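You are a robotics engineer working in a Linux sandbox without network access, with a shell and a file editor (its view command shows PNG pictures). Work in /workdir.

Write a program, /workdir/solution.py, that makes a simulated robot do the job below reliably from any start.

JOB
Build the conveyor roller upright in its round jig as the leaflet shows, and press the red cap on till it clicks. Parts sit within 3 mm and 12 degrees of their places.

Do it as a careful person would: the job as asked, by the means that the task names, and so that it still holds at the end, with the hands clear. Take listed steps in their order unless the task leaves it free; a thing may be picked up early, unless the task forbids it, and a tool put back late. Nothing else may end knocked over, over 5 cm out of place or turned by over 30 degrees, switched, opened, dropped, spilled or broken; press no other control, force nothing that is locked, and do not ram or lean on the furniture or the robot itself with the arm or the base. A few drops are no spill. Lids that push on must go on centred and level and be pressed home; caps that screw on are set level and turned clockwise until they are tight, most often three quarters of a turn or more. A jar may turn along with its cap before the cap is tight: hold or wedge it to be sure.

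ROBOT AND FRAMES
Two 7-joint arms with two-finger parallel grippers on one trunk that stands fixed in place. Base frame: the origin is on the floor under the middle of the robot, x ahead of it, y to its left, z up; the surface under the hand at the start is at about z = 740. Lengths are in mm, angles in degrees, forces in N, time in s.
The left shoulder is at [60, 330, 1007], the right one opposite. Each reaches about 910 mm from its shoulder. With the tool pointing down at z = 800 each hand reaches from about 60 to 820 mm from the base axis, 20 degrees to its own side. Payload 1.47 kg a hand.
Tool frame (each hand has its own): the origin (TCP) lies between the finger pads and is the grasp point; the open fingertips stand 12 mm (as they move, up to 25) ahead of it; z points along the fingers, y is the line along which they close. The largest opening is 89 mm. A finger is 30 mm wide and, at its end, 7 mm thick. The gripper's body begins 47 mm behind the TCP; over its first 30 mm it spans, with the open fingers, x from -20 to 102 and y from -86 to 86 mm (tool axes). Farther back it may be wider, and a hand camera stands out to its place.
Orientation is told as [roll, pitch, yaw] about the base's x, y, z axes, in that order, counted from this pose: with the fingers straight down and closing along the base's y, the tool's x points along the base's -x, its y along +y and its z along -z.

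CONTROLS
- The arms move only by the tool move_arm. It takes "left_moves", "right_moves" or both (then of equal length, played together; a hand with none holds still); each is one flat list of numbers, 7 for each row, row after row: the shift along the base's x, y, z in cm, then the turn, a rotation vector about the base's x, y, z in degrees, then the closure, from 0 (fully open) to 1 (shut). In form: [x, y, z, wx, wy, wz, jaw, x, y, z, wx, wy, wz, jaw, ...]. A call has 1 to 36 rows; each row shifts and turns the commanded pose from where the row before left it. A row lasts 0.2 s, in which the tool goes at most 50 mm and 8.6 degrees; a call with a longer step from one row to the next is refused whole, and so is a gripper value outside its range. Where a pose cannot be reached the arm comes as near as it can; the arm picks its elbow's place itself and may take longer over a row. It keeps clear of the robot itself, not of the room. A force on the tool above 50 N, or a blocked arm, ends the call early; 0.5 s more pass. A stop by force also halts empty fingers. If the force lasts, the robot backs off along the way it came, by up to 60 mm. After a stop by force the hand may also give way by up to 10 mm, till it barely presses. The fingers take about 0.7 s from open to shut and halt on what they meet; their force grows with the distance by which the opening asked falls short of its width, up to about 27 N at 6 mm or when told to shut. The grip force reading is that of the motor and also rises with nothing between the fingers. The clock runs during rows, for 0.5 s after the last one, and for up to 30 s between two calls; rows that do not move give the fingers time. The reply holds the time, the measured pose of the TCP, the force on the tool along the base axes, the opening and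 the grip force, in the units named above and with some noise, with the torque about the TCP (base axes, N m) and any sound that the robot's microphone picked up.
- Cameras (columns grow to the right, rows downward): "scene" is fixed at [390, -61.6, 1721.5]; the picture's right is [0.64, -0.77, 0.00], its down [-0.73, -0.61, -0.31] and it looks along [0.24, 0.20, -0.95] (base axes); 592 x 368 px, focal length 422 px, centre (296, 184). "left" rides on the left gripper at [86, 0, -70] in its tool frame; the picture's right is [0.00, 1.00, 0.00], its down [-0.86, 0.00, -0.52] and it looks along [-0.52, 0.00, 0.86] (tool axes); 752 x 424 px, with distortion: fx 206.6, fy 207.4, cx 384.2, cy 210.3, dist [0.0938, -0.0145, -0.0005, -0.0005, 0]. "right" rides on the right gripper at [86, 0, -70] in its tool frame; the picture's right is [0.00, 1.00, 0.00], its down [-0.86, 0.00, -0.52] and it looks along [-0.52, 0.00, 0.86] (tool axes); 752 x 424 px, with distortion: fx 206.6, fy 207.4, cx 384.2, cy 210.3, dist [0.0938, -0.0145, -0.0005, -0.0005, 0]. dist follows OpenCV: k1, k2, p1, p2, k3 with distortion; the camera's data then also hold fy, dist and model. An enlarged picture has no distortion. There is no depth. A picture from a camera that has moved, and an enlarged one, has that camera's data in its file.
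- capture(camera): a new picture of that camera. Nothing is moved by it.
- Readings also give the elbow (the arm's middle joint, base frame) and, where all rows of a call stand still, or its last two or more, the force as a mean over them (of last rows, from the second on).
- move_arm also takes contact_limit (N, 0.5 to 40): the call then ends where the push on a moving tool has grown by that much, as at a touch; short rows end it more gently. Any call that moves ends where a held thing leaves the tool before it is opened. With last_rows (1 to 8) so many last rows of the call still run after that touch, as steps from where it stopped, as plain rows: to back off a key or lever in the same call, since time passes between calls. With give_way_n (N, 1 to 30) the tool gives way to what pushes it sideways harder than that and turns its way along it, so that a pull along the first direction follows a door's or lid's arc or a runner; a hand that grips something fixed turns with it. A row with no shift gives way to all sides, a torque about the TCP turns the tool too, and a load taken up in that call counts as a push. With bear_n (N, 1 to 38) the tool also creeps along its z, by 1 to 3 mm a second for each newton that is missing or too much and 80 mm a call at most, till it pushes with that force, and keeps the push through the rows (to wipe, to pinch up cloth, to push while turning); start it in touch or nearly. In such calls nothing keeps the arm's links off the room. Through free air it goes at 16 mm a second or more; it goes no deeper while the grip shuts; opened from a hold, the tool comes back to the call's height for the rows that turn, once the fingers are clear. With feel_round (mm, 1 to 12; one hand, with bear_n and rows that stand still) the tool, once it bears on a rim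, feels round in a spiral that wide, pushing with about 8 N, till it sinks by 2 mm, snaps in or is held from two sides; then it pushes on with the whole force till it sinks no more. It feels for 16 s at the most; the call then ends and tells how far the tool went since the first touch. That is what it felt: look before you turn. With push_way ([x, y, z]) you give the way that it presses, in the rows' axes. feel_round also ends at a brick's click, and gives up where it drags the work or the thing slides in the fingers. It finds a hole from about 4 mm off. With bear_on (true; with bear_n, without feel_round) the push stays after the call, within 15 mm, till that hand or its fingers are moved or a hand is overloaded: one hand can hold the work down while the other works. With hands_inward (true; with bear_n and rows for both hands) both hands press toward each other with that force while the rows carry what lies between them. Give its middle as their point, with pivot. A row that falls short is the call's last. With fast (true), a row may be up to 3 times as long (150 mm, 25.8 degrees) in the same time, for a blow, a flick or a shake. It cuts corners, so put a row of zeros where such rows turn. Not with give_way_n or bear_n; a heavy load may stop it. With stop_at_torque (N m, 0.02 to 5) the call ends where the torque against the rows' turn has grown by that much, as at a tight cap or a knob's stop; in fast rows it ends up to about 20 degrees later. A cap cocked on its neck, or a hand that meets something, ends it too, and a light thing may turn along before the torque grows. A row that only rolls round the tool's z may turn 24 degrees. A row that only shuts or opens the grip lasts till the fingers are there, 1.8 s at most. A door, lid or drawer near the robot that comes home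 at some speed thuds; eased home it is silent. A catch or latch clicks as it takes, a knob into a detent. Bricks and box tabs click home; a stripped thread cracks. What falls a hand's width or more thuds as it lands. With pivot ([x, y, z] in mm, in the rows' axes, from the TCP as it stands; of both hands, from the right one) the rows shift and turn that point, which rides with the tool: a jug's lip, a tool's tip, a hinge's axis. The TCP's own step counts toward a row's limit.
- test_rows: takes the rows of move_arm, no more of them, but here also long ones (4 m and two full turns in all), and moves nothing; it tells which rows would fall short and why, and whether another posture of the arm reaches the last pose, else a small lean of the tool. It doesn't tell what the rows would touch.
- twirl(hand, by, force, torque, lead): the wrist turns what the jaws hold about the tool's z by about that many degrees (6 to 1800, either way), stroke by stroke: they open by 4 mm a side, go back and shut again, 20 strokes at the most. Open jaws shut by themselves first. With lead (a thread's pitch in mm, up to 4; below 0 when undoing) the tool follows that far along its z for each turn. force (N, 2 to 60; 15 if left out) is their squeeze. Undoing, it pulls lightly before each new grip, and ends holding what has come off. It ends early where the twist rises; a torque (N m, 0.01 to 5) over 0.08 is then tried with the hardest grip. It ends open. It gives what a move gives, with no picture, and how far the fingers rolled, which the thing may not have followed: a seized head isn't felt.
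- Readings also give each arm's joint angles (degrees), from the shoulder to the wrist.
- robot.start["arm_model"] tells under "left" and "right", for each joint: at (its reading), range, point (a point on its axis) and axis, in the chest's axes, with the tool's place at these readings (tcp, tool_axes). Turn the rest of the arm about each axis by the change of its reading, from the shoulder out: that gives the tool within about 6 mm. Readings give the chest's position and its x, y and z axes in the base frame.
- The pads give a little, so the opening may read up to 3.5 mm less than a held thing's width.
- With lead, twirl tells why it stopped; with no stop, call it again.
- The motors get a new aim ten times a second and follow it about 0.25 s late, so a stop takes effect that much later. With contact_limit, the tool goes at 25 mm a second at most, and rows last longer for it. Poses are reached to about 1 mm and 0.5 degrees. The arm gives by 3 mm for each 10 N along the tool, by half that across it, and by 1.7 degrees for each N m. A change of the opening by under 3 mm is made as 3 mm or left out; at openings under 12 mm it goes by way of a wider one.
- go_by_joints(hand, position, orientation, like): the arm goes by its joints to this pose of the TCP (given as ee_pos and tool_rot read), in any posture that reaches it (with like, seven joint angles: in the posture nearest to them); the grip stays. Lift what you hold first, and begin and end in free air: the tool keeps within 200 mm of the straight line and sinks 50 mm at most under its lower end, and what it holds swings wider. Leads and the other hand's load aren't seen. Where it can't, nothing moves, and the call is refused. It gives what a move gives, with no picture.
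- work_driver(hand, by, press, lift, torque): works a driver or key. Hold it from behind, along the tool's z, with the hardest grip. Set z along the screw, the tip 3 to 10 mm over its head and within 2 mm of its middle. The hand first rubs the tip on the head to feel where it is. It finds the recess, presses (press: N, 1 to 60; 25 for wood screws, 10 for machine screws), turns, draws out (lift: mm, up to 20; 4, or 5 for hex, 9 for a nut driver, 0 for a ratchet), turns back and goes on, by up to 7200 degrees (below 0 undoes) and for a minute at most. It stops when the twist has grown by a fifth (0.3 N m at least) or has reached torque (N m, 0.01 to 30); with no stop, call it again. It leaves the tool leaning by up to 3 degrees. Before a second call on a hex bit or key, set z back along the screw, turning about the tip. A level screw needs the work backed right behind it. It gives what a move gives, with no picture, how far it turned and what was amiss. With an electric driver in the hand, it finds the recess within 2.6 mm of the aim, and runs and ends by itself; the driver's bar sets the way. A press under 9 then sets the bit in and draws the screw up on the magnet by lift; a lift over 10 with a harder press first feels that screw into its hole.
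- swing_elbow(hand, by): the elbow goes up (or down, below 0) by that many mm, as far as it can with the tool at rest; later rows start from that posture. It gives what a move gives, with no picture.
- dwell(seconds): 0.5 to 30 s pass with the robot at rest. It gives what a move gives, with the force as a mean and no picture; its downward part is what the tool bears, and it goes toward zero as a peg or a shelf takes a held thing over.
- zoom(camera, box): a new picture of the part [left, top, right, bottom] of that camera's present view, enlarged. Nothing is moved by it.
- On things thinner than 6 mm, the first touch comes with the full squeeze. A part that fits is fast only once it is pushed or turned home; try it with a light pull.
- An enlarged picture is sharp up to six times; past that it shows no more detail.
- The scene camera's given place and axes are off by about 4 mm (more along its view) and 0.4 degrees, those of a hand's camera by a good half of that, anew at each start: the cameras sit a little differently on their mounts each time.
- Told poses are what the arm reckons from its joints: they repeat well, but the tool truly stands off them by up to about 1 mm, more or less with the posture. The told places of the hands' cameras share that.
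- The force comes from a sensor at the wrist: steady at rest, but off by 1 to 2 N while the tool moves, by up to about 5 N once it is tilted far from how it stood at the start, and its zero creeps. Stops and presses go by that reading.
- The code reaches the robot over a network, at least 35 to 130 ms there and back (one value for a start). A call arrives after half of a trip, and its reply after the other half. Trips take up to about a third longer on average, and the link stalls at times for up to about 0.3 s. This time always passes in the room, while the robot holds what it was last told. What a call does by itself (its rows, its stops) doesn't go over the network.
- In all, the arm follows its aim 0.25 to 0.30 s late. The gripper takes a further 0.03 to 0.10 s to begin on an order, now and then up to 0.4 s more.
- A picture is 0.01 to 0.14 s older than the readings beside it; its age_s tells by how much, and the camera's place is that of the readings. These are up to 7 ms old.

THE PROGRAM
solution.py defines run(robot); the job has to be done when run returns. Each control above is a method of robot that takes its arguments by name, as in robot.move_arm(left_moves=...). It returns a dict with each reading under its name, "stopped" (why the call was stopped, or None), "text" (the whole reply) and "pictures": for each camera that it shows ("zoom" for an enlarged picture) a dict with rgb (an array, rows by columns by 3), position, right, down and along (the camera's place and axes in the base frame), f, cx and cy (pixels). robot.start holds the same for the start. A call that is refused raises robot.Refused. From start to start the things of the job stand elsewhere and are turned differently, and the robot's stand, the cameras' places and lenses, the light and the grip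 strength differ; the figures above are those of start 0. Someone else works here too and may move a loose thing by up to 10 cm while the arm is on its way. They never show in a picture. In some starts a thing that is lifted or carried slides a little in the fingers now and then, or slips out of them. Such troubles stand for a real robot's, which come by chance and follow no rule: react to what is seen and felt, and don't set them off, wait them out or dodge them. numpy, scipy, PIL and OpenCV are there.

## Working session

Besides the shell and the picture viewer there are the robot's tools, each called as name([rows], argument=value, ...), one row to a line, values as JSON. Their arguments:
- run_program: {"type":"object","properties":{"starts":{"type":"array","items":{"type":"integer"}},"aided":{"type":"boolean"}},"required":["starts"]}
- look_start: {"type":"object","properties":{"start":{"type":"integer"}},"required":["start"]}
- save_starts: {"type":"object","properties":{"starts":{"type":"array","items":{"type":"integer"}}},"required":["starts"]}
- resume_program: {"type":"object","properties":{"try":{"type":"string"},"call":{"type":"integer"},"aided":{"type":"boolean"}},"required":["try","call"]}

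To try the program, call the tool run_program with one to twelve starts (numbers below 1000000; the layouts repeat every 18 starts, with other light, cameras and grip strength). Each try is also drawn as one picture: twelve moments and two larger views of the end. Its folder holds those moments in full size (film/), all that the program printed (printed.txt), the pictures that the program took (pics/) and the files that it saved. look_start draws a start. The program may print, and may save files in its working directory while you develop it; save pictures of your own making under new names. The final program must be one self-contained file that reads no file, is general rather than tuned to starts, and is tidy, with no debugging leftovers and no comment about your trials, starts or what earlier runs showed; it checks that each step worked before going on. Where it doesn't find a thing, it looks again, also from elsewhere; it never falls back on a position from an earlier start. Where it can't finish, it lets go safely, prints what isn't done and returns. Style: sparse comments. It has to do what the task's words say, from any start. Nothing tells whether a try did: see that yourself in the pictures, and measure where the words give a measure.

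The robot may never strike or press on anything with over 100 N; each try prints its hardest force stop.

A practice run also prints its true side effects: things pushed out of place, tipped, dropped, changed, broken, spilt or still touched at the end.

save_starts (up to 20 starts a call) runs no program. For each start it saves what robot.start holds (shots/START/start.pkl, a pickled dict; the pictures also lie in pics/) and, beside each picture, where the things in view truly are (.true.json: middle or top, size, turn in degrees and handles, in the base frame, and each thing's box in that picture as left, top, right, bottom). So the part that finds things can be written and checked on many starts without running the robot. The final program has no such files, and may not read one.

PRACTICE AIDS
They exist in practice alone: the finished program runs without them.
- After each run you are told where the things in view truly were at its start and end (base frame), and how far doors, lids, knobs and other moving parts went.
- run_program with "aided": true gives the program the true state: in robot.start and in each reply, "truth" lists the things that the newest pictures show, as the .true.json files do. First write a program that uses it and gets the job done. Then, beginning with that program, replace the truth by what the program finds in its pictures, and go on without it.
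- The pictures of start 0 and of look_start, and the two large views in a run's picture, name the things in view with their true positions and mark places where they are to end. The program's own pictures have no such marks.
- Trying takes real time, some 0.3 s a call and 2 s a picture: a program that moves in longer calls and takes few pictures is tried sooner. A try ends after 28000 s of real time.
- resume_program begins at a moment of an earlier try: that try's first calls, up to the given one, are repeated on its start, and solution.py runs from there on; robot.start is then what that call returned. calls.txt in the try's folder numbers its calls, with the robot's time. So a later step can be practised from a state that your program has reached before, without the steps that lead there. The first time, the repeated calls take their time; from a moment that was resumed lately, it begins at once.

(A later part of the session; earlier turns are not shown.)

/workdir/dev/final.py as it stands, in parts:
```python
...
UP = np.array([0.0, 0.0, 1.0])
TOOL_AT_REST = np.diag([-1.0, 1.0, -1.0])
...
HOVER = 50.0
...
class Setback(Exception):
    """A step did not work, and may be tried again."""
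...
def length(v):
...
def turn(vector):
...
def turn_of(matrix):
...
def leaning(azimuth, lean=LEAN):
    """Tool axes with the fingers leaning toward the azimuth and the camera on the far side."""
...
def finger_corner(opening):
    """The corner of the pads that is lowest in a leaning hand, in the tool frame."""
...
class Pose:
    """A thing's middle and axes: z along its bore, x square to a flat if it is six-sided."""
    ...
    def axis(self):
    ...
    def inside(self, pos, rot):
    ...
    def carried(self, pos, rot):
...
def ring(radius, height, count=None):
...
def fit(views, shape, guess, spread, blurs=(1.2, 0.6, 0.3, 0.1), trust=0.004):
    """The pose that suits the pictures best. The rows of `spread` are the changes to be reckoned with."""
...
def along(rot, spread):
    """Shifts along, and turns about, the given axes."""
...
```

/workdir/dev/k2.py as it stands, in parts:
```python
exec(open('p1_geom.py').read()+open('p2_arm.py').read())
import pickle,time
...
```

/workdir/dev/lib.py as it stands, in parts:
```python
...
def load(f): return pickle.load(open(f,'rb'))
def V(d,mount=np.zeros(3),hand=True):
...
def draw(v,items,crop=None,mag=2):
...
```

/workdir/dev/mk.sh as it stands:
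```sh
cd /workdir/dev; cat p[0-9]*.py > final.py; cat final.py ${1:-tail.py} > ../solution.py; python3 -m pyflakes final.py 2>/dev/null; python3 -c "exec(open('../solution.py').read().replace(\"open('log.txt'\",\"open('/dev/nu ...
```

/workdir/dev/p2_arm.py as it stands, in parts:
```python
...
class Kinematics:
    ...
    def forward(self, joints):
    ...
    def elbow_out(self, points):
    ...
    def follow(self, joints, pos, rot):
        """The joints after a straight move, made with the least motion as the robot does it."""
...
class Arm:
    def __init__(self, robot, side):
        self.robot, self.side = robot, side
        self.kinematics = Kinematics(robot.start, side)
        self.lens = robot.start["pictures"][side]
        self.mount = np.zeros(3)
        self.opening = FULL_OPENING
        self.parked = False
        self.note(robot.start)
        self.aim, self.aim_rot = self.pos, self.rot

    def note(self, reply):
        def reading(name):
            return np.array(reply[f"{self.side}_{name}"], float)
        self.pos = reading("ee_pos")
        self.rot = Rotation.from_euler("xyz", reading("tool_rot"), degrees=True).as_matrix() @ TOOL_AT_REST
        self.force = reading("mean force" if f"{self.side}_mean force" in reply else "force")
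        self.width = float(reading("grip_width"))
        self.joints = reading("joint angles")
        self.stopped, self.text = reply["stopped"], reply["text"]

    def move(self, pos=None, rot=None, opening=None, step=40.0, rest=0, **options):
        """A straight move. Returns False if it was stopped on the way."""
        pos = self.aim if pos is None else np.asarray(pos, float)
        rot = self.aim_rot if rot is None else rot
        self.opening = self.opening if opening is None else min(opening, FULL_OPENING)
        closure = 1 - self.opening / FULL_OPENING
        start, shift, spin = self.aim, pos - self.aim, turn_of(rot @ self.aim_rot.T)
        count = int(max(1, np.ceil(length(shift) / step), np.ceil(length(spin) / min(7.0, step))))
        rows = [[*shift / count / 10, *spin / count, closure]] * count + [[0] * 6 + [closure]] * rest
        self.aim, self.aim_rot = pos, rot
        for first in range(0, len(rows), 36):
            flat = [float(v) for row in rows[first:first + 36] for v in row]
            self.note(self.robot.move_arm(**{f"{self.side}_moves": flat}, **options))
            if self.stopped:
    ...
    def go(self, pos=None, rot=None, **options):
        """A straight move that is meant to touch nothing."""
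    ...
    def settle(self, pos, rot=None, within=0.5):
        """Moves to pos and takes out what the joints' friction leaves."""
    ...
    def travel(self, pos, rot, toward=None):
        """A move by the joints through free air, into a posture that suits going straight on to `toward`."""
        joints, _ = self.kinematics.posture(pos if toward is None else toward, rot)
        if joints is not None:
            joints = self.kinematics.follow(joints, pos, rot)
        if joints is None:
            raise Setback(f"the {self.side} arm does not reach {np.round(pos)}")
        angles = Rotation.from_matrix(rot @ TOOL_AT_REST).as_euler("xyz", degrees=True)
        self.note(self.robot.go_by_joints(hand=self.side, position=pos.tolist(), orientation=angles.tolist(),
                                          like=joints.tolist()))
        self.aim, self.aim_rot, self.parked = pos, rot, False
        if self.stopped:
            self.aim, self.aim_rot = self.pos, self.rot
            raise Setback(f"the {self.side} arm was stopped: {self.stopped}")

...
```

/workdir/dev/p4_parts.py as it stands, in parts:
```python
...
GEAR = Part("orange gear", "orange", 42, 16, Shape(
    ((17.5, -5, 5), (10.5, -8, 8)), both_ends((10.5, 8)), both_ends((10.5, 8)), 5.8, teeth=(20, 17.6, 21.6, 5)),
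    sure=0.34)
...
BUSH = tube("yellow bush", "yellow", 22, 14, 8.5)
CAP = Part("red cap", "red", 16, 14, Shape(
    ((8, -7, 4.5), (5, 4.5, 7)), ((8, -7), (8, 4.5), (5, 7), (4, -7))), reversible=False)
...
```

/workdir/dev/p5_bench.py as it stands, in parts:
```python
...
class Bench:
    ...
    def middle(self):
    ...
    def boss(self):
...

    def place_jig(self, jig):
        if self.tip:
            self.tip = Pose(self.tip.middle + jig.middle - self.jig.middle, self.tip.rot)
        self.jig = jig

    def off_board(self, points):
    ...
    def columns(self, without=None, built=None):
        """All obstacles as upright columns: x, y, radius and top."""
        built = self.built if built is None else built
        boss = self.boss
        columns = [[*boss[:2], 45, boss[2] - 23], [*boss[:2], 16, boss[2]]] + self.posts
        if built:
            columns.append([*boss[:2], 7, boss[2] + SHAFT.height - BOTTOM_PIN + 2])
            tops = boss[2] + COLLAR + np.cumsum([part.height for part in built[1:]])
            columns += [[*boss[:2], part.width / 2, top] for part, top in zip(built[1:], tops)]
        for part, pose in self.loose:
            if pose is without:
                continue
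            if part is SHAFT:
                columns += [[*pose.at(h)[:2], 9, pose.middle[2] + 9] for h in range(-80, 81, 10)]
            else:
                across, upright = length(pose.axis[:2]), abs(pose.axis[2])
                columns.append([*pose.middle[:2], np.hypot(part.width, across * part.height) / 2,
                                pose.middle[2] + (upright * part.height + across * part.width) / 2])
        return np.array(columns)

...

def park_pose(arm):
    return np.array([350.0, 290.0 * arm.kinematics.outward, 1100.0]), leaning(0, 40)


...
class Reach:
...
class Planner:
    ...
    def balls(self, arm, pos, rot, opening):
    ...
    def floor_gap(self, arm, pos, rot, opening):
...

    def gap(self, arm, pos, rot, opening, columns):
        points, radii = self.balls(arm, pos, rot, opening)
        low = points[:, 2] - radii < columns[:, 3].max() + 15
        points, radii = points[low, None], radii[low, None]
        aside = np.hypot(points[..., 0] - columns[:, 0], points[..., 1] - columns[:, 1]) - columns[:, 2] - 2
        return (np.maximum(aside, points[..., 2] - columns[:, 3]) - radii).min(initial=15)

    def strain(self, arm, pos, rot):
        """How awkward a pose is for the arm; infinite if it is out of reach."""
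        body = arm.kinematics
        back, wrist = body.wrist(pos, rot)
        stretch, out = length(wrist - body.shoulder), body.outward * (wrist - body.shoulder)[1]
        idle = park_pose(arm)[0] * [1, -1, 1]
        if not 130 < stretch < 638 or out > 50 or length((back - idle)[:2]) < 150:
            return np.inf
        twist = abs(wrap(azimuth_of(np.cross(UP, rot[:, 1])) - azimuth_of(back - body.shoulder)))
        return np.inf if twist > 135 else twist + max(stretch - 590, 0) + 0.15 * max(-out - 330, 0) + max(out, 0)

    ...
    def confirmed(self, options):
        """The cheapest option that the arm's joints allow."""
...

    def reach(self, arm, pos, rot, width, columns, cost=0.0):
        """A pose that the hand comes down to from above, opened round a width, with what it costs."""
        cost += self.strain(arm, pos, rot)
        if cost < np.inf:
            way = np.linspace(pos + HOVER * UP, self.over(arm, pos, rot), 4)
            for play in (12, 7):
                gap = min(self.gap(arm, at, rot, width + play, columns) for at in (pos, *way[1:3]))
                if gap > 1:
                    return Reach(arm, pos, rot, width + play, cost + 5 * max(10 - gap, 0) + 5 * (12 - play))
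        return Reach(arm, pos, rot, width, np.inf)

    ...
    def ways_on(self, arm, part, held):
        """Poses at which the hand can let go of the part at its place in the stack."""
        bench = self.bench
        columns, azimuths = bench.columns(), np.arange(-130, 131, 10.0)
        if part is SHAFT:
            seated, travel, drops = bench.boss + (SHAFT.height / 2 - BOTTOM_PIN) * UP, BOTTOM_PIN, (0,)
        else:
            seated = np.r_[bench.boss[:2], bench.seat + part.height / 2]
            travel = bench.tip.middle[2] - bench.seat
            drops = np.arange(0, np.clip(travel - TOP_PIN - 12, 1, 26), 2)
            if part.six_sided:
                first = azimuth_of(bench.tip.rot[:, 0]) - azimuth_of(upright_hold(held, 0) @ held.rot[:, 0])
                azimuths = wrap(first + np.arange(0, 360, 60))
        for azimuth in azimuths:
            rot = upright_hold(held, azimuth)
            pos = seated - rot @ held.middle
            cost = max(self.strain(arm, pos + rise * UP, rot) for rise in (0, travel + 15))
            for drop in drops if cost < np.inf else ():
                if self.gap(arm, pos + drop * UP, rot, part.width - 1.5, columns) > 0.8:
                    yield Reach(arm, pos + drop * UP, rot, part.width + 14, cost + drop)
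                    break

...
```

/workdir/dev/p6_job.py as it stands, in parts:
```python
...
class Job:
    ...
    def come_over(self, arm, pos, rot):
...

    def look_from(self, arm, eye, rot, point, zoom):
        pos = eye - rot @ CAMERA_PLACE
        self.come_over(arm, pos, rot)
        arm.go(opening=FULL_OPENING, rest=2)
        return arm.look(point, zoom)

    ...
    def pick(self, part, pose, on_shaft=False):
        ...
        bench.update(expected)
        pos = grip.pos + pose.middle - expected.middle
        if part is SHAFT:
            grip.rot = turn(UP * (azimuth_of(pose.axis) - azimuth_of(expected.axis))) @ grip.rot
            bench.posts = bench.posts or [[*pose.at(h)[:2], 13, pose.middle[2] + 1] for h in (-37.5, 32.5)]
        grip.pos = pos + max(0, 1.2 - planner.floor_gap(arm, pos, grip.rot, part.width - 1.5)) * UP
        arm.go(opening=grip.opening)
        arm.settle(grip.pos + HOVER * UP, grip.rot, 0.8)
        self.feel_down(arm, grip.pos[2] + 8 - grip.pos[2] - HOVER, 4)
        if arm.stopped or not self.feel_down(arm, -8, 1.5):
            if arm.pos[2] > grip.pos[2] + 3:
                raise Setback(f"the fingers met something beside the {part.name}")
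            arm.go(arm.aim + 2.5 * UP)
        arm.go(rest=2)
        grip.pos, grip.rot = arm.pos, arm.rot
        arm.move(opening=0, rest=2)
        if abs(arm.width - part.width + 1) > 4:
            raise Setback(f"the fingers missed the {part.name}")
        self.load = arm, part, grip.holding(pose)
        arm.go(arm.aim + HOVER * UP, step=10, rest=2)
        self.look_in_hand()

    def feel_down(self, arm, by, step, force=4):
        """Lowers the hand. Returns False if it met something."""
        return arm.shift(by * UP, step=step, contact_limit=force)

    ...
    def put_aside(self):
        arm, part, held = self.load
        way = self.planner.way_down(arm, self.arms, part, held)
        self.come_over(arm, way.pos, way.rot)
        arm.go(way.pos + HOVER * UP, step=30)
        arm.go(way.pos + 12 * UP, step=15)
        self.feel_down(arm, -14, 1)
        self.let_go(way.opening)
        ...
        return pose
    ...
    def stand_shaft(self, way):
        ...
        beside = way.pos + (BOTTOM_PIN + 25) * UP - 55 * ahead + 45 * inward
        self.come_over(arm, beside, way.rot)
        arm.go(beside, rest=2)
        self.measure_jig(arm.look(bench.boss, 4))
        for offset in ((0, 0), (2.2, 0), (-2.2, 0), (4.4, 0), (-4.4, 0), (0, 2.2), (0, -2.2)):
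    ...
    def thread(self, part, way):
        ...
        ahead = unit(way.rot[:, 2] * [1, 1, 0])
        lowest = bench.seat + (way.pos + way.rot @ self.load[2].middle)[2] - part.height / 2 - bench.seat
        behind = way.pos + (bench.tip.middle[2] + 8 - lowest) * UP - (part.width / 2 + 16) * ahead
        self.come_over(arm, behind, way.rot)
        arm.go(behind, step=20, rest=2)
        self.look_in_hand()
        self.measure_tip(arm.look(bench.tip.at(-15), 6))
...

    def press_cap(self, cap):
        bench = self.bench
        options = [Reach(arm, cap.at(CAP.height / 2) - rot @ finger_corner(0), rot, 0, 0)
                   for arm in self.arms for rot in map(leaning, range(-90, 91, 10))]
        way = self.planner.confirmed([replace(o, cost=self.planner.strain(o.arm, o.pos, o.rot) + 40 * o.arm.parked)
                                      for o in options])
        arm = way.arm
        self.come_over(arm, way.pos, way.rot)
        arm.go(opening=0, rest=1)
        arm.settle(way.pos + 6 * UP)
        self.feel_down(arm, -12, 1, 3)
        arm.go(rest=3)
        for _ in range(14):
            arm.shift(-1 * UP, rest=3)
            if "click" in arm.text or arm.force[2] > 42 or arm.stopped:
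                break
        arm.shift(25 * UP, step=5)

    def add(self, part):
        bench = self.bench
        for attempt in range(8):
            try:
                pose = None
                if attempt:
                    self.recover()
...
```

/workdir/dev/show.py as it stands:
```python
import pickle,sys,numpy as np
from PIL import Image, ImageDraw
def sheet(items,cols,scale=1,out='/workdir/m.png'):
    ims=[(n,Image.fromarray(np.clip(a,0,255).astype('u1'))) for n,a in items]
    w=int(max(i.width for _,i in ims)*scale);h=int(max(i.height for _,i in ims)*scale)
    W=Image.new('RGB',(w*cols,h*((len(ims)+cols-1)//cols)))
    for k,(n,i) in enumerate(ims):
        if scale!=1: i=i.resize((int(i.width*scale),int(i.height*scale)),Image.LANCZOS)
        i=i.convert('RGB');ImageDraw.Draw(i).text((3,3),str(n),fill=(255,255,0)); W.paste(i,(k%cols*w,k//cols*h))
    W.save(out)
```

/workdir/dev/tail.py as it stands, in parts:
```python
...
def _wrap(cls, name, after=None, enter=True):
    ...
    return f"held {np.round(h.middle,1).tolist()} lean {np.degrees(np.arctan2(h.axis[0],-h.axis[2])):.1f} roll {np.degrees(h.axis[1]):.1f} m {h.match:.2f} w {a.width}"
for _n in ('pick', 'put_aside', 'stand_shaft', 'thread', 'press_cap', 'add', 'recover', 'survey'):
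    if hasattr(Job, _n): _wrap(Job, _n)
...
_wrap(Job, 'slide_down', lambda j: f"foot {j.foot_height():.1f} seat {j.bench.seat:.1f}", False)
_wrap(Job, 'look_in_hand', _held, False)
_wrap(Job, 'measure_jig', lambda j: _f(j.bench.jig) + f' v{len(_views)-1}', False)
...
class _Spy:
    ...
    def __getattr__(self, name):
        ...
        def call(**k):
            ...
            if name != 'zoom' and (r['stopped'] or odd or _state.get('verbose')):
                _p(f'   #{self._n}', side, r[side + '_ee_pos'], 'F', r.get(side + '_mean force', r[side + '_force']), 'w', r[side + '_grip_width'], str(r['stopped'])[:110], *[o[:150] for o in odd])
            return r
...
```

```bash
cd /workdir/dev; cat > ed.py <<'E'
def sub(f,a,b):
    s=open(f).read(); assert s.count(a)==1,(f,a,s.count(a)); open(f,'w').write(s.replace(a,b))
def between(f,a,b,new):
    s=open(f).read(); assert s.count(a)==1,(f,a,s.count(a)); i=s.index(a); j=s.index(b,i+1) if b else len(s); open(f,'w').write(s[:i]+new+s[j:])
E
python3 - <<'E'
from ed import *
sub('p5_bench.py','columns.append([*boss[:2], 7,','columns.append([*boss[:2], 6,')
sub('p5_bench.py','rot, part.width - 1.5, columns) > 0.8','rot, part.width + 3, columns) > 0.8')
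sub('p5_bench.py','''    def place_jig(self''','''    def set_top(self, z):
        for pose in [self.jig, self.tip] + [pose for _, pose in self.loose]:
            if pose:
                pose.middle = pose.middle + (z - self.top) * UP
        self.top = z

    def place_jig(self''')
between('p5_bench.py','    def gap(self','    def strain','''    def gap(self, arm, pos, rot, opening, columns):
        return clearance(*self.balls(arm, pos, rot, opening), columns)

''')
sub('p5_bench.py','def park_pose(arm)','''def clearance(points, radii, columns):
    low = points[:, 2] - radii < columns[:, 3].max() + 15
    points, radii = points[low, None], radii[low, None]
    aside = np.hypot(points[..., 0] - columns[:, 0], points[..., 1] - columns[:, 1]) - columns[:, 2] - 2
    return (np.maximum(aside, points[..., 2] - columns[:, 3]) - radii).min(initial=15)


def park_pose(arm)''')
sub('p5_bench.py','''    def reach(self, arm''','''    def passable(self, arm, part, held, waypoints, goal):
        """Whether straight moves through the waypoints are free for hand and part, and leave the goal within reach."""
        columns, body = self.bench.columns(), arm.kinematics
        pos, rot, joints = arm.aim, arm.aim_rot, arm.joints
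        for next_pos, next_rot in waypoints:
            shift, spin = next_pos - pos, turn_of(next_rot @ rot.T)
            count = 1 + int(max(length(shift) / 20, length(spin) / 8))
            for _ in range(count):
                pos, rot = pos + shift / count, turn(spin / count) @ rot
                joints = body.follow(joints, pos, rot)
                if joints is None or body.elbow_out(body.forward(joints)[2]) > 40:
                    return False
                pose = held.carried(pos, rot)
                rims = np.concatenate([ring(part.width / 2, h, 12)[:, 0] for h in np.linspace(-0.5, 0.5, 9) * part.height])
                points, radii = self.balls(arm, pos, rot, part.width)
                points, radii = np.r_[points, pose.middle + rims @ pose.rot.T], np.r_[radii, np.zeros(len(rims))]
                if clearance(points, radii, columns) < 6 or (points[:, 2] - radii).min() < self.bench.top + 10:
                    return False
        joints = body.follow(joints, goal, rot)
        return joints is not None and np.all((joints > body.limits[0] + 10) & (joints < body.limits[1] - 10))

    def reach(self, arm''')
between('p2_arm.py','        angles = Rotation.from_matrix(rot @ TOOL','    def look','''        self.parked = False
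        try:
            self.swing(pos, rot, joints)
        except self.robot.Refused:
            for between in np.linspace(self.joints, joints, 4)[1:3]:
                at, axes, _, _ = self.kinematics.forward(between)
                at[2] = max(at[2], min(pos[2], self.pos[2]))
                self.try_swing(at, axes, between)
            if not self.try_swing(pos, rot, joints):
                raise Setback(f"the {self.side} arm finds no way to {np.round(pos)}") from None

    def try_swing(self, pos, rot, joints):
        try:
            self.swing(pos, rot, joints)
        except self.robot.Refused:
            return False
        return True

    def swing(self, pos, rot, joints):
        angles = Rotation.from_matrix(rot @ TOOL_AT_REST).as_euler("xyz", degrees=True)
        self.note(self.robot.go_by_joints(hand=self.side, position=pos.tolist(), orientation=angles.tolist(),
                                          like=joints.tolist()))
        self.aim, self.aim_rot = (self.pos, self.rot) if self.stopped else (pos, rot)
        if self.stopped:
            raise Setback(f"the {self.side} arm was stopped: {self.stopped}")

''')
sub('p6_job.py','''    def look_from(self''','''    def carry(self, pos, rot, goal):
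        """Takes the held part to a pose, by a short and low way if there is one."""
        arm, part, held = self.load
        here = arm.aim
        lifts = [(np.r_[here[:2], max(here[2], pos[2]) + more], arm.aim_rot) for more in (0, 45)]
        ways = [[], [(here + 0.5 * (lifts[0][0] - here), arm.aim_rot)], lifts[:1], [lifts[1], (pos + 45 * UP, rot)]]
        for waypoints in ways:
            if self.planner.passable(arm, part, held, waypoints + [(pos, rot)], goal):
                for waypoint in waypoints:
                    arm.go(*waypoint)
                break
        else:
            self.come_over(arm, pos, rot)
        arm.go(pos, rot, rest=2)

    def look_from(self''')
between('p6_job.py','        self.feel_down(arm, grip.pos[2] + 8','        grip.pos, grip.rot = arm.pos','''        self.reach_down(grip, part)
''')
sub('p6_job.py','''    def feel_down(self''','''    def reach_down(self, grip, part):
        """Lowers the open fingers round the part, as far as the surface under it lets them."""
        arm, bench = grip.arm, self.bench
        gap, gap_shut = (self.planner.floor_gap(arm, grip.pos, grip.rot, w) for w in (grip.opening, part.width - 1.5))
        beyond = gap + 3 if gap_shut < 4 else 0
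        if not (self.feel_down(arm, 6 - HOVER, 4) and self.feel_down(arm, -6 - beyond, 1, 3)):
            touched = arm.pos[2] - (grip.pos[2] - gap)
            if touched > gap + 3:
                raise Setback(f"the fingers met something beside the {part.name}")
            if beyond and abs(touched) < 3 and bench.off_board(grip.pos) < -25:
                bench.set_top(bench.top + touched / 2)
            arm.go(arm.aim + (gap - gap_shut + 1) * UP)
        arm.go(rest=2)

    def feel_down(self''')
sub('p6_job.py','''        self.come_over(arm, way.pos, way.rot)
        arm.go(way.pos + HOVER * UP, step=30)
''','''        self.carry(way.pos + HOVER * UP, way.rot, way.pos)
''')
sub('p6_job.py','''        self.come_over(arm, beside, way.rot)
        arm.go(beside, rest=2)
''','''        self.carry(beside, way.rot, way.pos)
''')
sub('p6_job.py','''        self.come_over(arm, behind, way.rot)
        arm.go(behind, step=20, rest=2)
''','''        self.carry(behind, way.rot, way.pos)
''')
sub('p6_job.py','''bench.seat + (way.pos + way.rot @ self.load[2].middle)[2] - part.height / 2 - bench.seat''','''(way.pos + way.rot @ self.load[2].middle)[2] - part.height / 2''')
between('p6_job.py','    def press_cap','    def add','''    def press_cap(self, cap):
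        bench, planner = self.bench, self.planner
        top = bench.tip.middle + (cap.at(CAP.height / 2)[2] - bench.tip.middle[2]) * UP
        options = []
        for arm in self.arms:
            for lean in (12, 20, 30, 40, 50):
                for azimuth in range(-90, 91, 15):
                    rot = leaning(azimuth, lean)
                    pos = top - rot @ finger_corner(0)
                    options.append(Reach(arm, pos, rot, 0, planner.strain(arm, pos, rot) + 2 * lean + 30 * arm.parked))
        way = planner.confirmed(options)
        arm = way.arm
        self.come_over(arm, way.pos, way.rot)
        arm.go(opening=0, rest=1)
        arm.settle(way.pos + 8 * UP)
        self.feel_down(arm, -16, 1, 3)
        arm.go(rest=3)
        for _ in range(20):
            arm.shift(0.7 * (way.pos - arm.pos) * [1, 1, 0] - UP, rest=3)
            if arm.force[2] > 41 or arm.stopped:
                break
        arm.shift(25 * UP, step=5)

''')
sub('tail.py',"'recover', 'survey'):","'recover', 'survey', 'come_over'):")
sub('tail.py',"_wrap(Job, 'look_in_hand'","_wrap(Job, 'reach_down', lambda j: f'top {j.bench.top:.1f}', False)\n_wrap(Job, 'look_in_hand'")
sub('tail.py',"str(r['stopped'])[:110]","str(r['stopped'])[:70]")
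E
sh mk.sh
cat > lg.sh <<'E'
# usage: lg.sh run_folder [from-pattern] [lines]
grep -v $'^\t' /workdir/runs/$1/log.txt | grep -v -E ' (come_over|plan|locate|measure_jig) ' | awk -v p="${2:-.}" '$0~p{f=1} f' | sed 's/Pose//; s/  */ /g' | cut -c1-${4:-150} | head -${3:-60}
E
```

```text
(no output)
```

run_program(starts=[0,2], aided=true)

```text
start 0: the program ran to its end; ended at 650 s after 421 calls; force stops 0; side effects: none; picture: runs/016_start0/film.png
truly, at the start (base frame, mm): round roller jig middle [709.0, 32.0, 766.0], turned -38.0 degrees; six-sided roller shaft middle [600.0, -11.0, 767.0], turned -100.0 degrees; black conveyor wheel middle [588.0, 185.0, 753.0], turned 178.0 degrees; long white spacer middle [561.0, 131.0, 764.0], turned -30.0 degrees; black conveyor wheel middle [668.0, 326.0, 753.0], turned -9.0 degrees; short blue spacer middle [560.0, -2.0, 757.0], turned -66.0 degrees; black conveyor wheel middle [724.0, 240.0, 753.0], turned -76.0 degrees; orange drive gear middle [698.0, -197.0, 754.0], turned -39.0 degrees; yellow bearing bush middle [643.0, -101.0, 753.0], turned 134.0 degrees; red retaining cap middle [541.0, -271.0, 753.0], turned -119.0 degrees; roller kit board middle [675.0, -10.0, 754.0], turned -90.0 degrees; blue resist-coated plate middle [222.0, 610.0, 1052.0], turned -90.0 degrees
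truly, at the end (base frame, mm): round roller jig middle [709.0, 32.0, 766.0], turned -38.0 degrees; six-sided roller shaft middle [709.0, 32.0, 847.0], turned -18.0 degrees; black conveyor wheel middle [709.0, 32.0, 798.0], turned 165.0 degrees; long white spacer middle [709.0, 32.0, 823.0], turned -41.0 degrees; black conveyor wheel middle [709.0, 32.0, 884.0], turned -17.0 degrees; short blue spacer middle [709.0, 32.0, 866.0], turned -65.0 degrees; black conveyor wheel middle [709.0, 32.0, 848.0], turned -77.0 degrees; orange drive gear middle [709.0, 32.0, 899.0], turned -18.0 degrees; yellow bearing bush middle [709.0, 32.0, 914.0], turned 139.0 degrees; red retaining cap middle [709.0, 32.0, 929.0], turned -100.0 degrees; plate cassette middle [140.0, 610.0, 979.0], turned -90.0 degrees
Trying again: the orange gear is not in its place.

start 2: the program ran to its end; ended at 1448 s after 941 calls; force stops 0; side effects: none; picture: runs/016_start2/film.png
truly, at the start (base frame, mm): round roller jig middle [679.0, 67.0, 766.0], turned 150.0 degrees; six-sided roller shaft middle [550.0, -11.0, 767.0], turned -107.0 degrees; black conveyor wheel middle [634.0, 265.0, 753.0], turned 154.0 degrees; long white spacer middle [706.0, -176.0, 764.0], turned -70.0 degrees; black conveyor wheel middle [548.0, 245.0, 753.0], turned 122.0 degrees; short blue spacer middle [736.0, -221.0, 757.0], turned -56.0 degrees; black conveyor wheel middle [494.0, 65.0, 753.0], turned 15.0 degrees; orange drive gear middle [464.0, -11.0, 751.0], turned -11.0 degrees; yellow bearing bush middle [670.0, -112.0, 753.0], turned -38.0 degrees; red retaining cap middle [718.0, -128.0, 753.0], turned -153.0 degrees; roller kit board middle [625.0, -10.0, 754.0],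 turned -90.0 degrees; blue resist-coated plate middle [142.0, 610.0, 1052.0], turned -90.0 degrees
truly, at the end (base frame, mm): round roller jig middle [679.0, 67.0, 766.0], turned 150.0 degrees; six-sided roller shaft middle [679.0, 67.0, 847.0], turned -23.0 degrees; black conveyor wheel middle [679.0, 67.0, 848.0], turned 157.0 degrees; long white spacer middle [679.0, 67.0, 823.0], turned -54.0 degrees; black conveyor wheel middle [679.0, 67.0, 884.0], turned 96.0 degrees; short blue spacer middle [679.0, 67.0, 866.0], turned -40.0 degrees; black conveyor wheel middle [679.0, 67.0, 798.0], turned 37.0 degrees; orange drive gear middle [679.0, 67.0, 899.0], turned -24.0 degrees; yellow bearing bush middle [679.0, 67.0, 914.0], turned -25.0 degrees; red retaining cap middle [679.0, 67.0, 930.0], turned -132.0 degrees; plate cassette middle [90.0, 610.0, 979.0], turned -90.0 degrees
Trying again: the orange gear cannot be held the right way.
Trying again: the orange gear cannot be held the right way.
Trying again: the orange gear cannot be held the right way.
Trying again: the orange gear cannot be held the right way.
Trying again: the orange gear is not in its place.
Trying again: the yellow bush does not go down the shaft.
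```

```bash
cd /workdir/dev; sh lg.sh 016_start0 "add orange" 75 165 | grep -v -E 'pick|thread|refine|survey|stock|way_on'; echo; sh lg.sh 016_start2 "press_cap" 30 165
```

```text
 393.4 401 add orange gear
 414.9 418 #257 right [691.3, -198.2, 772.3] F [0.7, -0.1, 0.4] w 53.6 stopped in row 13 (right hand): the force on the tool changed by as mu
 416.9 420 reach_down -> top 746.3
 420.3 428 look_in_hand -> view50 held [-9.4, -0.0, 19.0] lean 46.5 roll 0.3 m 0.49 w 41.6
 420.3 428 put_aside
 420.3 428 way_down -> Reach(right [615.0, 120.0, 775.0] az 40 lean 47 cost 1) 
 432.9 446 put_aside -> ([620.9, 125.1, 754.3] tilt 0.0@-107 spin 50.2 m 0.00) 
 448.3 461 #278 right [616.1, 120.6, 772.3] F [0.6, 0.0, 0.7] w 53.6 stopped in row 13 (right hand): the force on the tool changed by as mu
 450.3 464 reach_down -> top 746.2
 454.1 471 look_in_hand -> view53 held [-10.1, -0.1, 18.5] lean 46.8 roll -0.1 m 0.48 w 41.6
 457.2 476 look_in_hand -> view54 held [-10.1, -0.1, 18.4] lean 47.1 roll 0.0 m 0.44 w 41.6
 457.2 476 measure_tip -> ([709.6, 32.0, 930.3] tilt 0.0@0 spin 37.9 m 0.49) v55
 463.9 485 look_in_hand -> view56 held [-9.2, -0.2, 18.7] lean 41.0 roll 1.4 m 0.36 w 41.6
 463.9 485 measure_tip -> ([709.6, 32.0, 930.3] tilt 0.0@0 spin 40.1 m 0.50) v56
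 476.8 512 slide_down -> True foot 891.5 seat 891.2
 486.3 527 recover
 504.2 543 inspect -> ([709.0, 31.4, 899.4] tilt 1.1@-65 spin 43.8 m 0.26) 
 504.2 543 add yellow bush
 519.8 557 #326 right [636.0, -103.4, 774.0] F [0.4, 0.2, 0.6] w 33.6 stopped in row 12 (right hand): the force on the tool changed by as mu
 521.8 561 reach_down -> top 746.3
 525.2 565 look_in_hand -> view63 held [-11.9, 0.0, 21.6] lean 48.5 roll 0.5 m 0.67 w 22.1
 527.5 568 look_in_hand -> view64 held [-12.6, -0.1, 22.4] lean 47.2 roll -0.4 m 0.69 w 22.1
 527.5 569 measure_tip -> ([709.6, 32.1, 930.3] tilt 0.0@0 spin 40.1 m 0.78) v65
 533.9 575 look_in_hand -> view66 held [-13.1, -0.0, 22.8] lean 47.2 roll -1.6 m 0.68 w 22.1
 533.9 575 measure_tip -> ([710.8, 31.7, 930.3] tilt 0.0@0 spin 40.1 m 0.32) v66
 541.1 598 slide_down -> True foot 905.2 seat 907.3
 548.8 606 inspect -> ([711.5, 32.0, 912.8] tilt 0.4@-33 spin 60.0 m 0.64) 
 548.8 606 add red cap
 563.9 617 #359 right [534.0, -272.9, 774.3] F [0.0, 0.3, 0.5] w 27.5 stopped in row 11 (right hand): the force on the tool changed by as mu
 565.9 618 reach_down -> top 746.3
 569.5 623 look_in_hand -> view70 held [-10.7, 0.1, 20.9] lean 46.9 roll -0.1 m 0.81 w 15.7
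 572.5 628 look_in_hand -> view71 held [-10.6, -0.7, 19.3] lean 55.6 roll 6.1 m 0.50 w 15.7
 572.5 629 measure_tip -> ([709.9, 31.9, 930.3] tilt 0.0@0 spin 40.1 m 0.68) v72
 582.1 642 #373 right [700.4, 27.8, 958.5] F [0.5, -0.2, 0.9] w 15.7 stopped in row 10 (right hand): the force on the tool changed by as mu
 582.1 642 slide_down -> False foot 931.9 seat 921.3
 583.5 646 look_in_hand -> view73 held [-10.6, -0.1, 20.7] lean 47.5 roll 0.9 m 0.76 w 15.7
 591.0 666 slide_down -> True foot 923.3 seat 921.3
 599.2 676 inspect -> ([711.4, 32.2, 929.6] tilt 0.0@78 spin 0.0 m 0.69) 
 599.2 676 press_cap ([711.4, 32.2, 929.6] tilt 0.0@78 spin 0.0 m 0.69)
 601.8 677 #387 right [710.5, 32.5, 1011.7] F [0.8, 0.0, 0.0] w 88.8 None
 603.4 678 #388 right [710.4, 32.7, 1012.4] F [0.48, -0.08, 0.29] w 0.0 None
 604.7 679 #389 right [710.2, 33.1, 972.7] F [0.6, 0.26, 0.08] w 0.0 None
 605.9 680 #390 right [711.0, 32.0, 973.0] F [0.62, -0.02, 0.17] w 0.0 None
 608.7 687 #391 right [711.6, 32.2, 966.1] F [0.1, -0.3, 1.3] w 0.0 stopped in row 11 (right hand): the force on the tool changed by as mu
 610.1 695 #392 right [711.7, 32.2, 966.1] F [0.06, -0.14, 0.89] w 0.0 None
 611.5 703 #393 right [710.8, 31.6, 966.1] F [0.41, 0.1, 1.89] w 0.0 None
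 612.9 709 #394 right [710.3, 32.3, 966.2] F [0.55, 0.17, 3.39] w 0.0 None
 614.3 713 #395 right [711.2, 32.5, 966.0] F [0.13, 0.02, 4.32] w 0.0 None
 615.7 719 #396 right [710.8, 32.0, 965.9] F [0.46, 0.42, 5.29] w 0.0 None
 617.1 724 #397 right [710.7, 32.6, 965.9] F [0.42, -0.04, 6.04] w 0.0 None
 618.5 729 #398 right [711.3, 32.7, 965.8] F [-0.16, 0.05, 6.92] w 0.0 None
 619.9 734 #399 right [711.1, 32.4, 965.8] F [-0.21, 0.14, 7.65] w 0.0 None
 621.3 741 #400 right [710.7, 32.5, 965.8] F [0.37, -0.08, 8.46] w 0.0 None
 622.6 746 #401 right [710.9, 32.4, 965.7] F [-0.02, 0.07, 9.25] w 0.0 None
 624.0 751 #402 right [710.9, 32.6, 965.7] F [0.19, -0.25, 10.13] w 0.0 None
 625.4 756 #403 right [710.7, 32.2, 965.7] F [0.33, 0.24, 11.0] w 0.0 None
 626.8 761 #404 right [710.8, 32.7, 965.6] F [0.12, -0.15, 12.1] w 0.0 None
 628.2 766 #405 right [710.9, 32.3, 965.6] F [-0.08, 0.06, 12.88] w 0.0 None
 629.6 771 #406 right [710.9, 32.3, 965.6] F [-0.06, 0.1, 12.94] w 0.0 None

1397.5 1529 press_cap ([680.6, 65.7, 928.6] tilt 0.3@8 spin 0.0 m 0.69)
1400.4 1530 #908 left [687.8, 62.1, 1011.6] F [-0.2, 0.1, 0.3] w 88.4 None
1402.0 1531 #909 left [687.7, 62.2, 1012.0] F [-0.18, 0.04, 0.18] w 0.0 None
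1403.6 1532 #910 left [688.1, 62.0, 970.5] F [0.0, -0.03, 0.15] w 0.0 None
1406.3 1539 #911 left [688.1, 62.1, 964.2] F [-0.2, 0.1, 1.0] w 0.0 stopped in row 11 (left hand): the force on the tool changed by as muc
1407.7 1546 #912 left [688.1, 62.1, 964.2] F [0.12, 0.03, 0.67] w 0.0 None
1409.1 1552 #913 left [687.7, 62.2, 964.1] F [0.12, -0.17, 1.92] w 0.0 None
1410.5 1558 #914 left [687.7, 62.2, 964.1] F [0.21, -0.24, 3.68] w 0.0 None
1411.9 1562 #915 left [687.9, 62.0, 964.0] F [0.07, -0.12, 4.71] w 0.0 None
1413.3 1567 #916 left [687.7, 62.5, 964.0] F [0.13, -0.42, 5.48] w 0.0 None
1414.7 1572 #917 left [687.8, 62.0, 963.9] F [0.49, 0.07, 6.34] w 0.0 None
1416.1 1577 #918 left [688.0, 62.2, 963.9] F [0.17, -0.21, 7.25] w 0.0 None
1417.5 1582 #919 left [687.8, 62.2, 963.9] F [0.51, -0.2, 8.03] w 0.0 None
1418.9 1587 #920 left [687.8, 62.1, 963.9] F [0.4, -0.16, 8.99] w 0.0 None
1420.3 1592 #921 left [687.8, 62.0, 963.8] F [0.16, -0.02, 9.99] w 0.0 None
1421.7 1596 #922 left [688.0, 61.9, 963.8] F [-0.16, 0.14, 11.05] w 0.0 None
1423.1 1601 #923 left [687.9, 62.2, 963.8] F [0.15, -0.41, 11.94] w 0.0 None
1424.5 1606 #924 left [688.2, 61.9, 963.7] F [-0.35, 0.09, 12.94] w 0.0 None
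1425.9 1611 #925 left [687.7, 62.1, 963.7] F [0.52, -0.2, 14.05] w 0.0 None
1427.3 1616 #926 left [687.9, 62.2, 963.7] F [-0.15, -0.39, 15.11] w 0.0 None
1428.7 1621 #927 left [687.7, 62.2, 963.7] F [0.4, -0.21, 16.02] w 0.0 None
1430.1 1625 #928 left [688.1, 62.2, 963.6] F [-0.37, -0.23, 17.0] w 0.0 None
1431.5 1630 #929 left [687.9, 62.1, 963.6] F [-0.1, 0.03, 18.03] w 0.0 None
1432.9 1634 #930 left [688.0, 62.0, 963.6] F [-0.16, 0.07, 19.0] w 0.0 None
1434.3 1639 #931 left [687.8, 62.3, 963.6] F [0.0, -0.43, 19.86] w 0.0 None
1435.7 1643 #932 left [687.8, 62.3, 963.6] F [-0.02, -0.41, 19.95] w 0.0 None
1437.5 1648 #933 left [685.0, 63.5, 969.3] F [-0.3, -0.2, 0.0] w 0.0 None
1443.7 1653 inspect -> ([680.4, 65.3, 929.0] tilt 0.4@13 spin 60.0 m 0.69) 
```

View /workdir/runs/016_start0/film.png

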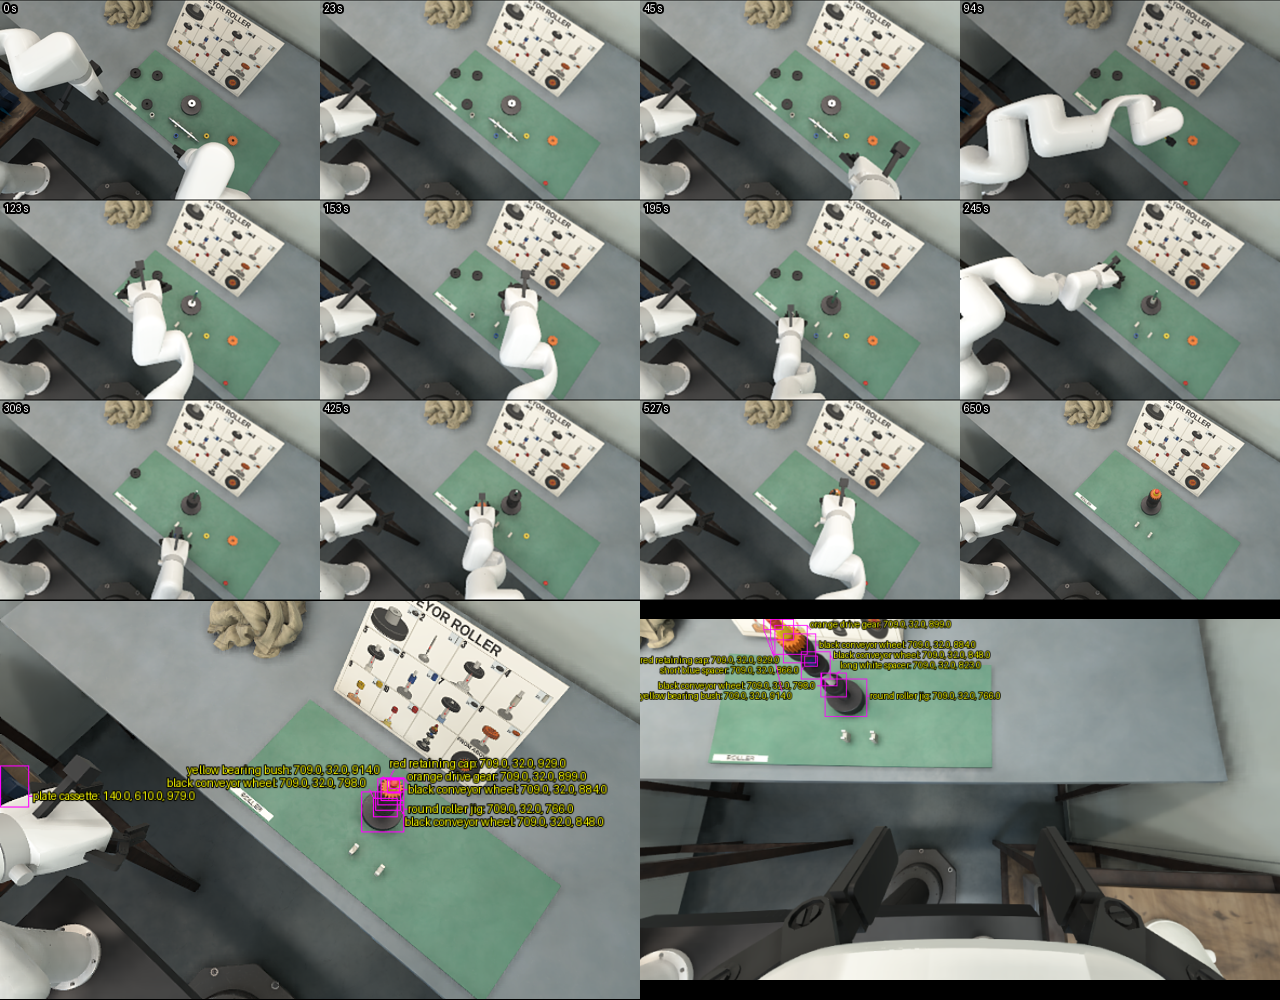

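```bash
cd /workdir/dev; sh lg.sh 016_start0 "#406" 12 165; grep -n -E '^ *(392|393|394|406|407|408)\b' ../runs/016_start0/calls.txt | cut -c1-400; sh lg.sh 016_start2 "add orange" 400 165 | grep -E 'way_on|look_in_hand|way_down' | head -8;  sh lg.sh 016_start2 "add yellow" 44 150 | grep -E 'tip|hand|slide|#'; grep -E 'add |way_on|put_aside$' ../runs/016_start[02]/log.txt | cut -c23-120 | grep -v put_aside | head -40
```

```text
 629.6 771 #406 right [710.9, 32.3, 965.6] F [-0.06, 0.1, 12.94] w 0.0 None
 631.0 776 #407 right [710.7, 32.3, 965.5] F [0.26, -0.14, 13.74] w 0.0 None
 632.4 782 #408 right [711.0, 32.6, 965.1] F [0.57, 0.15, 14.15] w 0.0 None
 633.8 791 #409 right [711.3, 32.8, 964.8] F [0.81, 0.1, 14.96] w 0.0 None
 635.2 798 #410 right [711.1, 32.6, 964.7] F [0.96, 0.3, 15.91] w 0.0 None
 636.6 804 #411 right [710.6, 32.4, 963.9] F [-0.28, -0.38, 16.43] w 0.0 None heard: snap
 638.0 809 #412 right [710.6, 32.4, 963.9] F [-0.36, -0.27, 17.01] w 0.0 None
 639.6 816 #413 right [708.7, 31.5, 971.1] F [0.2, -0.3, -0.3] w 0.0 None
 645.4 821 inspect -> ([711.1, 32.3, 928.2] tilt 0.2@25 spin 0.0 m 0.69) 
392:392 610.1 s move_arm
393:393 611.5 s move_arm
394:394 612.9 s move_arm
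406:406 629.6 s move_arm
407:407 631.0 s move_arm
408:408 632.4 s move_arm
 440.9 463 look_in_hand -> view50 held [-13.6, 0.1, 19.3] lean 31.1 roll 3.4 m 0.41 w 42.8
 440.9 463 way_down -> Reach(left [521.0, -126.0, 778.0] az 320 lean 31 cost 5) 
 474.1 500 look_in_hand -> view53 held [-9.4, -0.0, 19.1] lean 46.9 roll -0.5 m 0.47 w 42.4
 474.1 500 way_down -> Reach(left [513.0, -121.0, 775.0] az 320 lean 47 cost 7) 
 505.7 534 look_in_hand -> view56 held [-9.4, -0.0, 19.0] lean 46.9 roll -0.5 m 0.48 w 42.4
 505.7 534 way_down -> Reach(left [513.0, -121.0, 774.0] az 320 lean 47 cost 7) 
 537.4 567 look_in_hand -> view59 held [-9.6, -0.1, 18.8] lean 47.1 roll -0.5 m 0.48 w 42.4
 537.4 568 way_down -> Reach(left [513.0, -121.0, 774.0] az 320 lean 47 cost 7) 
1133.3 1196 #723 right [663.1, -115.4, 774.3] F [-0.2, -0.4, 0.4] w 34.4 stopped in row 12 (right hand): the force on the tool changed by as mu
1138.7 1207 look_in_hand -> view123 held [-10.8, -0.1, 21.9] lean 46.7 roll 0.3 m 0.66 w 22.1
1141.1 1210 look_in_hand -> view124 held [-12.6, -0.1, 23.4] lean 48.1 roll 0.9 m 0.65 w 22.1
1141.1 1211 measure_tip -> ([680.0, 66.4, 930.2] tilt 0.0@0 spin 37.3 m 0.72) v125
1143.2 1213 look_in_hand -> view126 held [-12.7, -0.2, 23.7] lean 46.7 roll 1.7 m 0.68 w 22.1
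1143.2 1213 measure_tip -> ([682.2, 66.8, 930.2] tilt 0.0@0 spin 37.3 m 0.32) v126
1147.8 1219 #735 right [674.2, 63.5, 959.6] F [-0.5, -0.8, 1.0] w 22.1 stopped in row 13 (right hand): the force on the tool changed by as mu
1147.8 1219 slide_down -> False foot 927.1 seat 907.2
1149.4 1223 look_in_hand -> view127 held [-12.6, -0.1, 23.4] lean 47.4 roll -0.1 m 0.62 w 22.1
1155.5 1230 look_in_hand -> view128 held [-14.9, -0.4, 24.1] lean 55.3 roll 3.6 m 0.67 w 22.1
1155.5 1230 measure_tip -> ([679.7, 66.5, 930.2] tilt 0.0@0 spin 37.3 m 0.51) v128
1167.1 1247 #749 right [668.8, 62.3, 949.5] F [-0.8, -0.5, 0.8] w 22.1 stopped in row 21 (right hand): the force on the tool changed by as mu
1167.1 1247 slide_down -> False foot 916.6 seat 907.2
1169.1 1252 look_in_hand -> view129 held [-14.8, -0.3, 24.1] lean 55.1 roll 2.8 m 0.63 w 22.1
1175.3 1258 look_in_hand -> view130 held [-14.1, -0.3, 23.6] lean 55.0 roll 1.8 m 0.61 w 22.1
1175.3 1258 measure_tip -> ([679.9, 66.6, 930.2] tilt 0.0@0 spin 37.3 m 0.47) v130
1186.1 1274 #763 right [669.1, 62.0, 948.9] F [-0.3, -0.8, 0.5] w 22.1 stopped in row 21 (right hand): the force on the tool changed by as mu
1186.1 1274 slide_down -> False foot 916.8 seat 907.2
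1188.1 1279 look_in_hand -> view131 held [-14.5, -0.4, 23.9] lean 54.9 roll 3.6 m 0.62 w 22.1
1189.5 1281 look_in_hand -> view132 held [-13.9, -0.1, 23.7] lean 52.9 roll 0.2 m 0.61 w 22.1
1189.5 1281 measure_tip -> ([680.8, 66.9, 930.2] tilt 0.0@0 spin 37.3 m 0.32) v132
1196.1 1296 #769 right [671.5, 62.1, 946.3] F [-0.6, -0.8, -0.3] w 22.1 stopped in row 24 (right hand): the force on the tool changed by as mu
1196.1 1296 slide_down -> False foot 913.9 seat 907.2
1198.2 1301 look_in_hand -> view133 held [-12.9, 0.0, 23.8] lean 47.8 roll -1.2 m 0.63 w 22.1
1242.6 1338 #801 right [636.3, -56.1, 774.5] F [-0.9, -0.8, 0.7] w 34.0 stopped in row 12 (right hand): the force on the tool changed by as mu
1248.2 1348 look_in_hand -> view139 held [-11.4, -0.1, 22.7] lean 47.1 roll -0.7 m 0.64 w 22.1
.txt:  50.3   52  add shaft
.txt:  94.5   84   way_on -> Reach(left [696.0, 37.0, 850.0] az 340 lean 78 cost 7) 
.txt: 115.8  108  add black wheel
.txt: 142.1  132   way_on -> Reach(right [702.0, 28.0, 826.0] az 31 lean 47 cost 8) 
.txt: 175.3  175  add white spacer
.txt: 198.8  198   way_on -> Reach(right [704.0, 28.0, 837.0] az 30 lean 49 cost 1) 
.txt: 229.6  234  add black wheel
.txt: 254.5  259   way_on -> Reach(left [705.0, 33.0, 870.0] az 343 lean 46 cost 10) 
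.txt: 281.8  291  add blue spacer
.txt: 309.1  311   way_on -> Reach(right [704.0, 28.0, 889.0] az 30 lean 47 cost 1) 
.txt: 339.0  345  add black wheel
.txt: 362.7  365   way_on -> Reach(left [705.0, 33.0, 906.0] az 349 lean 46 cost 18) 
.txt: 393.4  401  add orange gear
.txt: 454.1  471   way_on -> Reach(right [705.0, 28.0, 919.0] az 29 lean 47 cost 0) 
.txt: 504.2  543  add yellow bush
.txt: 525.2  565   way_on -> Reach(right [703.0, 28.0, 937.0] az 30 lean 48 cost 1) 
.txt: 548.8  606  add red cap
.txt: 569.5  623   way_on -> Reach(right [704.0, 28.0, 950.0] az 30 lean 47 cost 1) 
.txt:  50.1   52  add shaft
.txt:  91.6   82   way_on -> Reach(left [666.0, 71.0, 852.0] az 340 lean 68 cost 5) 
.txt: 114.2  106  add black wheel
.txt: 146.6  135   way_on -> Reach(left [672.0, 68.0, 828.0] az 346 lean 46 cost 20) 
.txt: 176.4  175  add white spacer
.txt: 200.1  203   way_on -> Reach(right [671.0, 62.0, 836.0] az 30 lean 47 cost 5) 
.txt: 234.6  247  add black wheel
.txt: 258.1  276   way_on -> Reach(left [672.0, 65.0, 869.0] az 358 lean 47 cost 29) 
.txt: 299.8  322  add blue spacer
.txt: 324.7  342   way_on -> Reach(right [671.0, 60.0, 886.0] az 30 lean 47 cost 5) 
.txt: 360.7  382  add black wheel
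.txt: 384.1  403   way_on -> Reach(left [674.0, 69.0, 906.0] az 325 lean 46 cost 17) 
.txt: 411.2  435  add orange gear
.txt:1075.0 1138   way_on -> Reach(left [673.0, 68.0, 919.0] az 338 lean 47 cost 2) 
.txt:1116.2 1181  add yellow bush
.txt:1138.7 1207   way_on -> Reach(right [672.0, 61.0, 937.0] az 30 lean 47 cost 3) 
.txt:1248.2 1348   way_on -> Reach(right [672.0, 60.0, 938.0] az 30 lean 47 cost 3) 
.txt:1276.6 1388  add red cap
.txt:1374.3 1490   way_on -> Reach(left [671.0, 68.0, 950.0] az 340 lean 47 cost 4) 
```

```bash
cd /workdir/dev; cat > t10.py <<'E'
from lib import *
ims=[]
for run,ks,part,held in (('016_start2',[123,124,126,128],BUSH,[-10.6,0,20.9]),('016_start0',[54,56],GEAR,[-9.6,0,19]),('016_start0',[71,73],CAP,[-10.6,0,20.9])):
    vs=load(f'../runs/{run}/views.pkl')
    for k in ks:
        v=V(vs[k]); pos,rot,w=v.hand
        h=Pose(np.array(held),leaning(0).T).carried(pos,rot)
        sh=replace(part.shape,hexagons=(),teeth=())
        A=fit([v],sh,h,along(rot,[1.5,0.2,1.5,0,0,0]))
        B=fit([v],sh,A,along(rot,[1,0.2,1,0,5,0]))
        b=B.inside(pos,rot)
        print(k,A.inside(pos,rot).middle,round(A.match,2),b.middle,round(np.degrees(np.arctan2(b.axis[0],-b.axis[2])),1),round(B.match,2))
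        ims.append((k,draw(v,[(sh,A)],crop=part.width*0.8,mag=2)))
sheet(ims,4,1)
E
python3 t10.py
```

```text
123 [-10.75  -0.02  21.87] 0.7 [-10.33  -0.03  21.43] 47.7 0.73
124 [-12.23  -0.05  22.3 ] 0.58 [-12.53  -0.06  22.6 ] 46.5 0.57
126 [-12.13  -0.14  23.06] 0.64 [-12.63  -0.15  23.64] 46.4 0.66
128 [-12.32  -0.07  22.35] 0.54 [-12.39  -0.08  23.11] 48.2 0.59
54 [-7.12  0.31 15.28] 0.55 [-6.93  0.37 15.28] 46.1 0.56
56 [-7.29  0.33 15.42] 0.57 [-6.88  0.34 15.27] 45.5 0.57
71 [-12.6   -0.    18.59] 0.22 [-12.99  -0.13  19.37] 43.8 0.26
73 [-10.59   0.05  20.77] 0.79 [-10.61   0.05  20.81] 46.8 0.79
```

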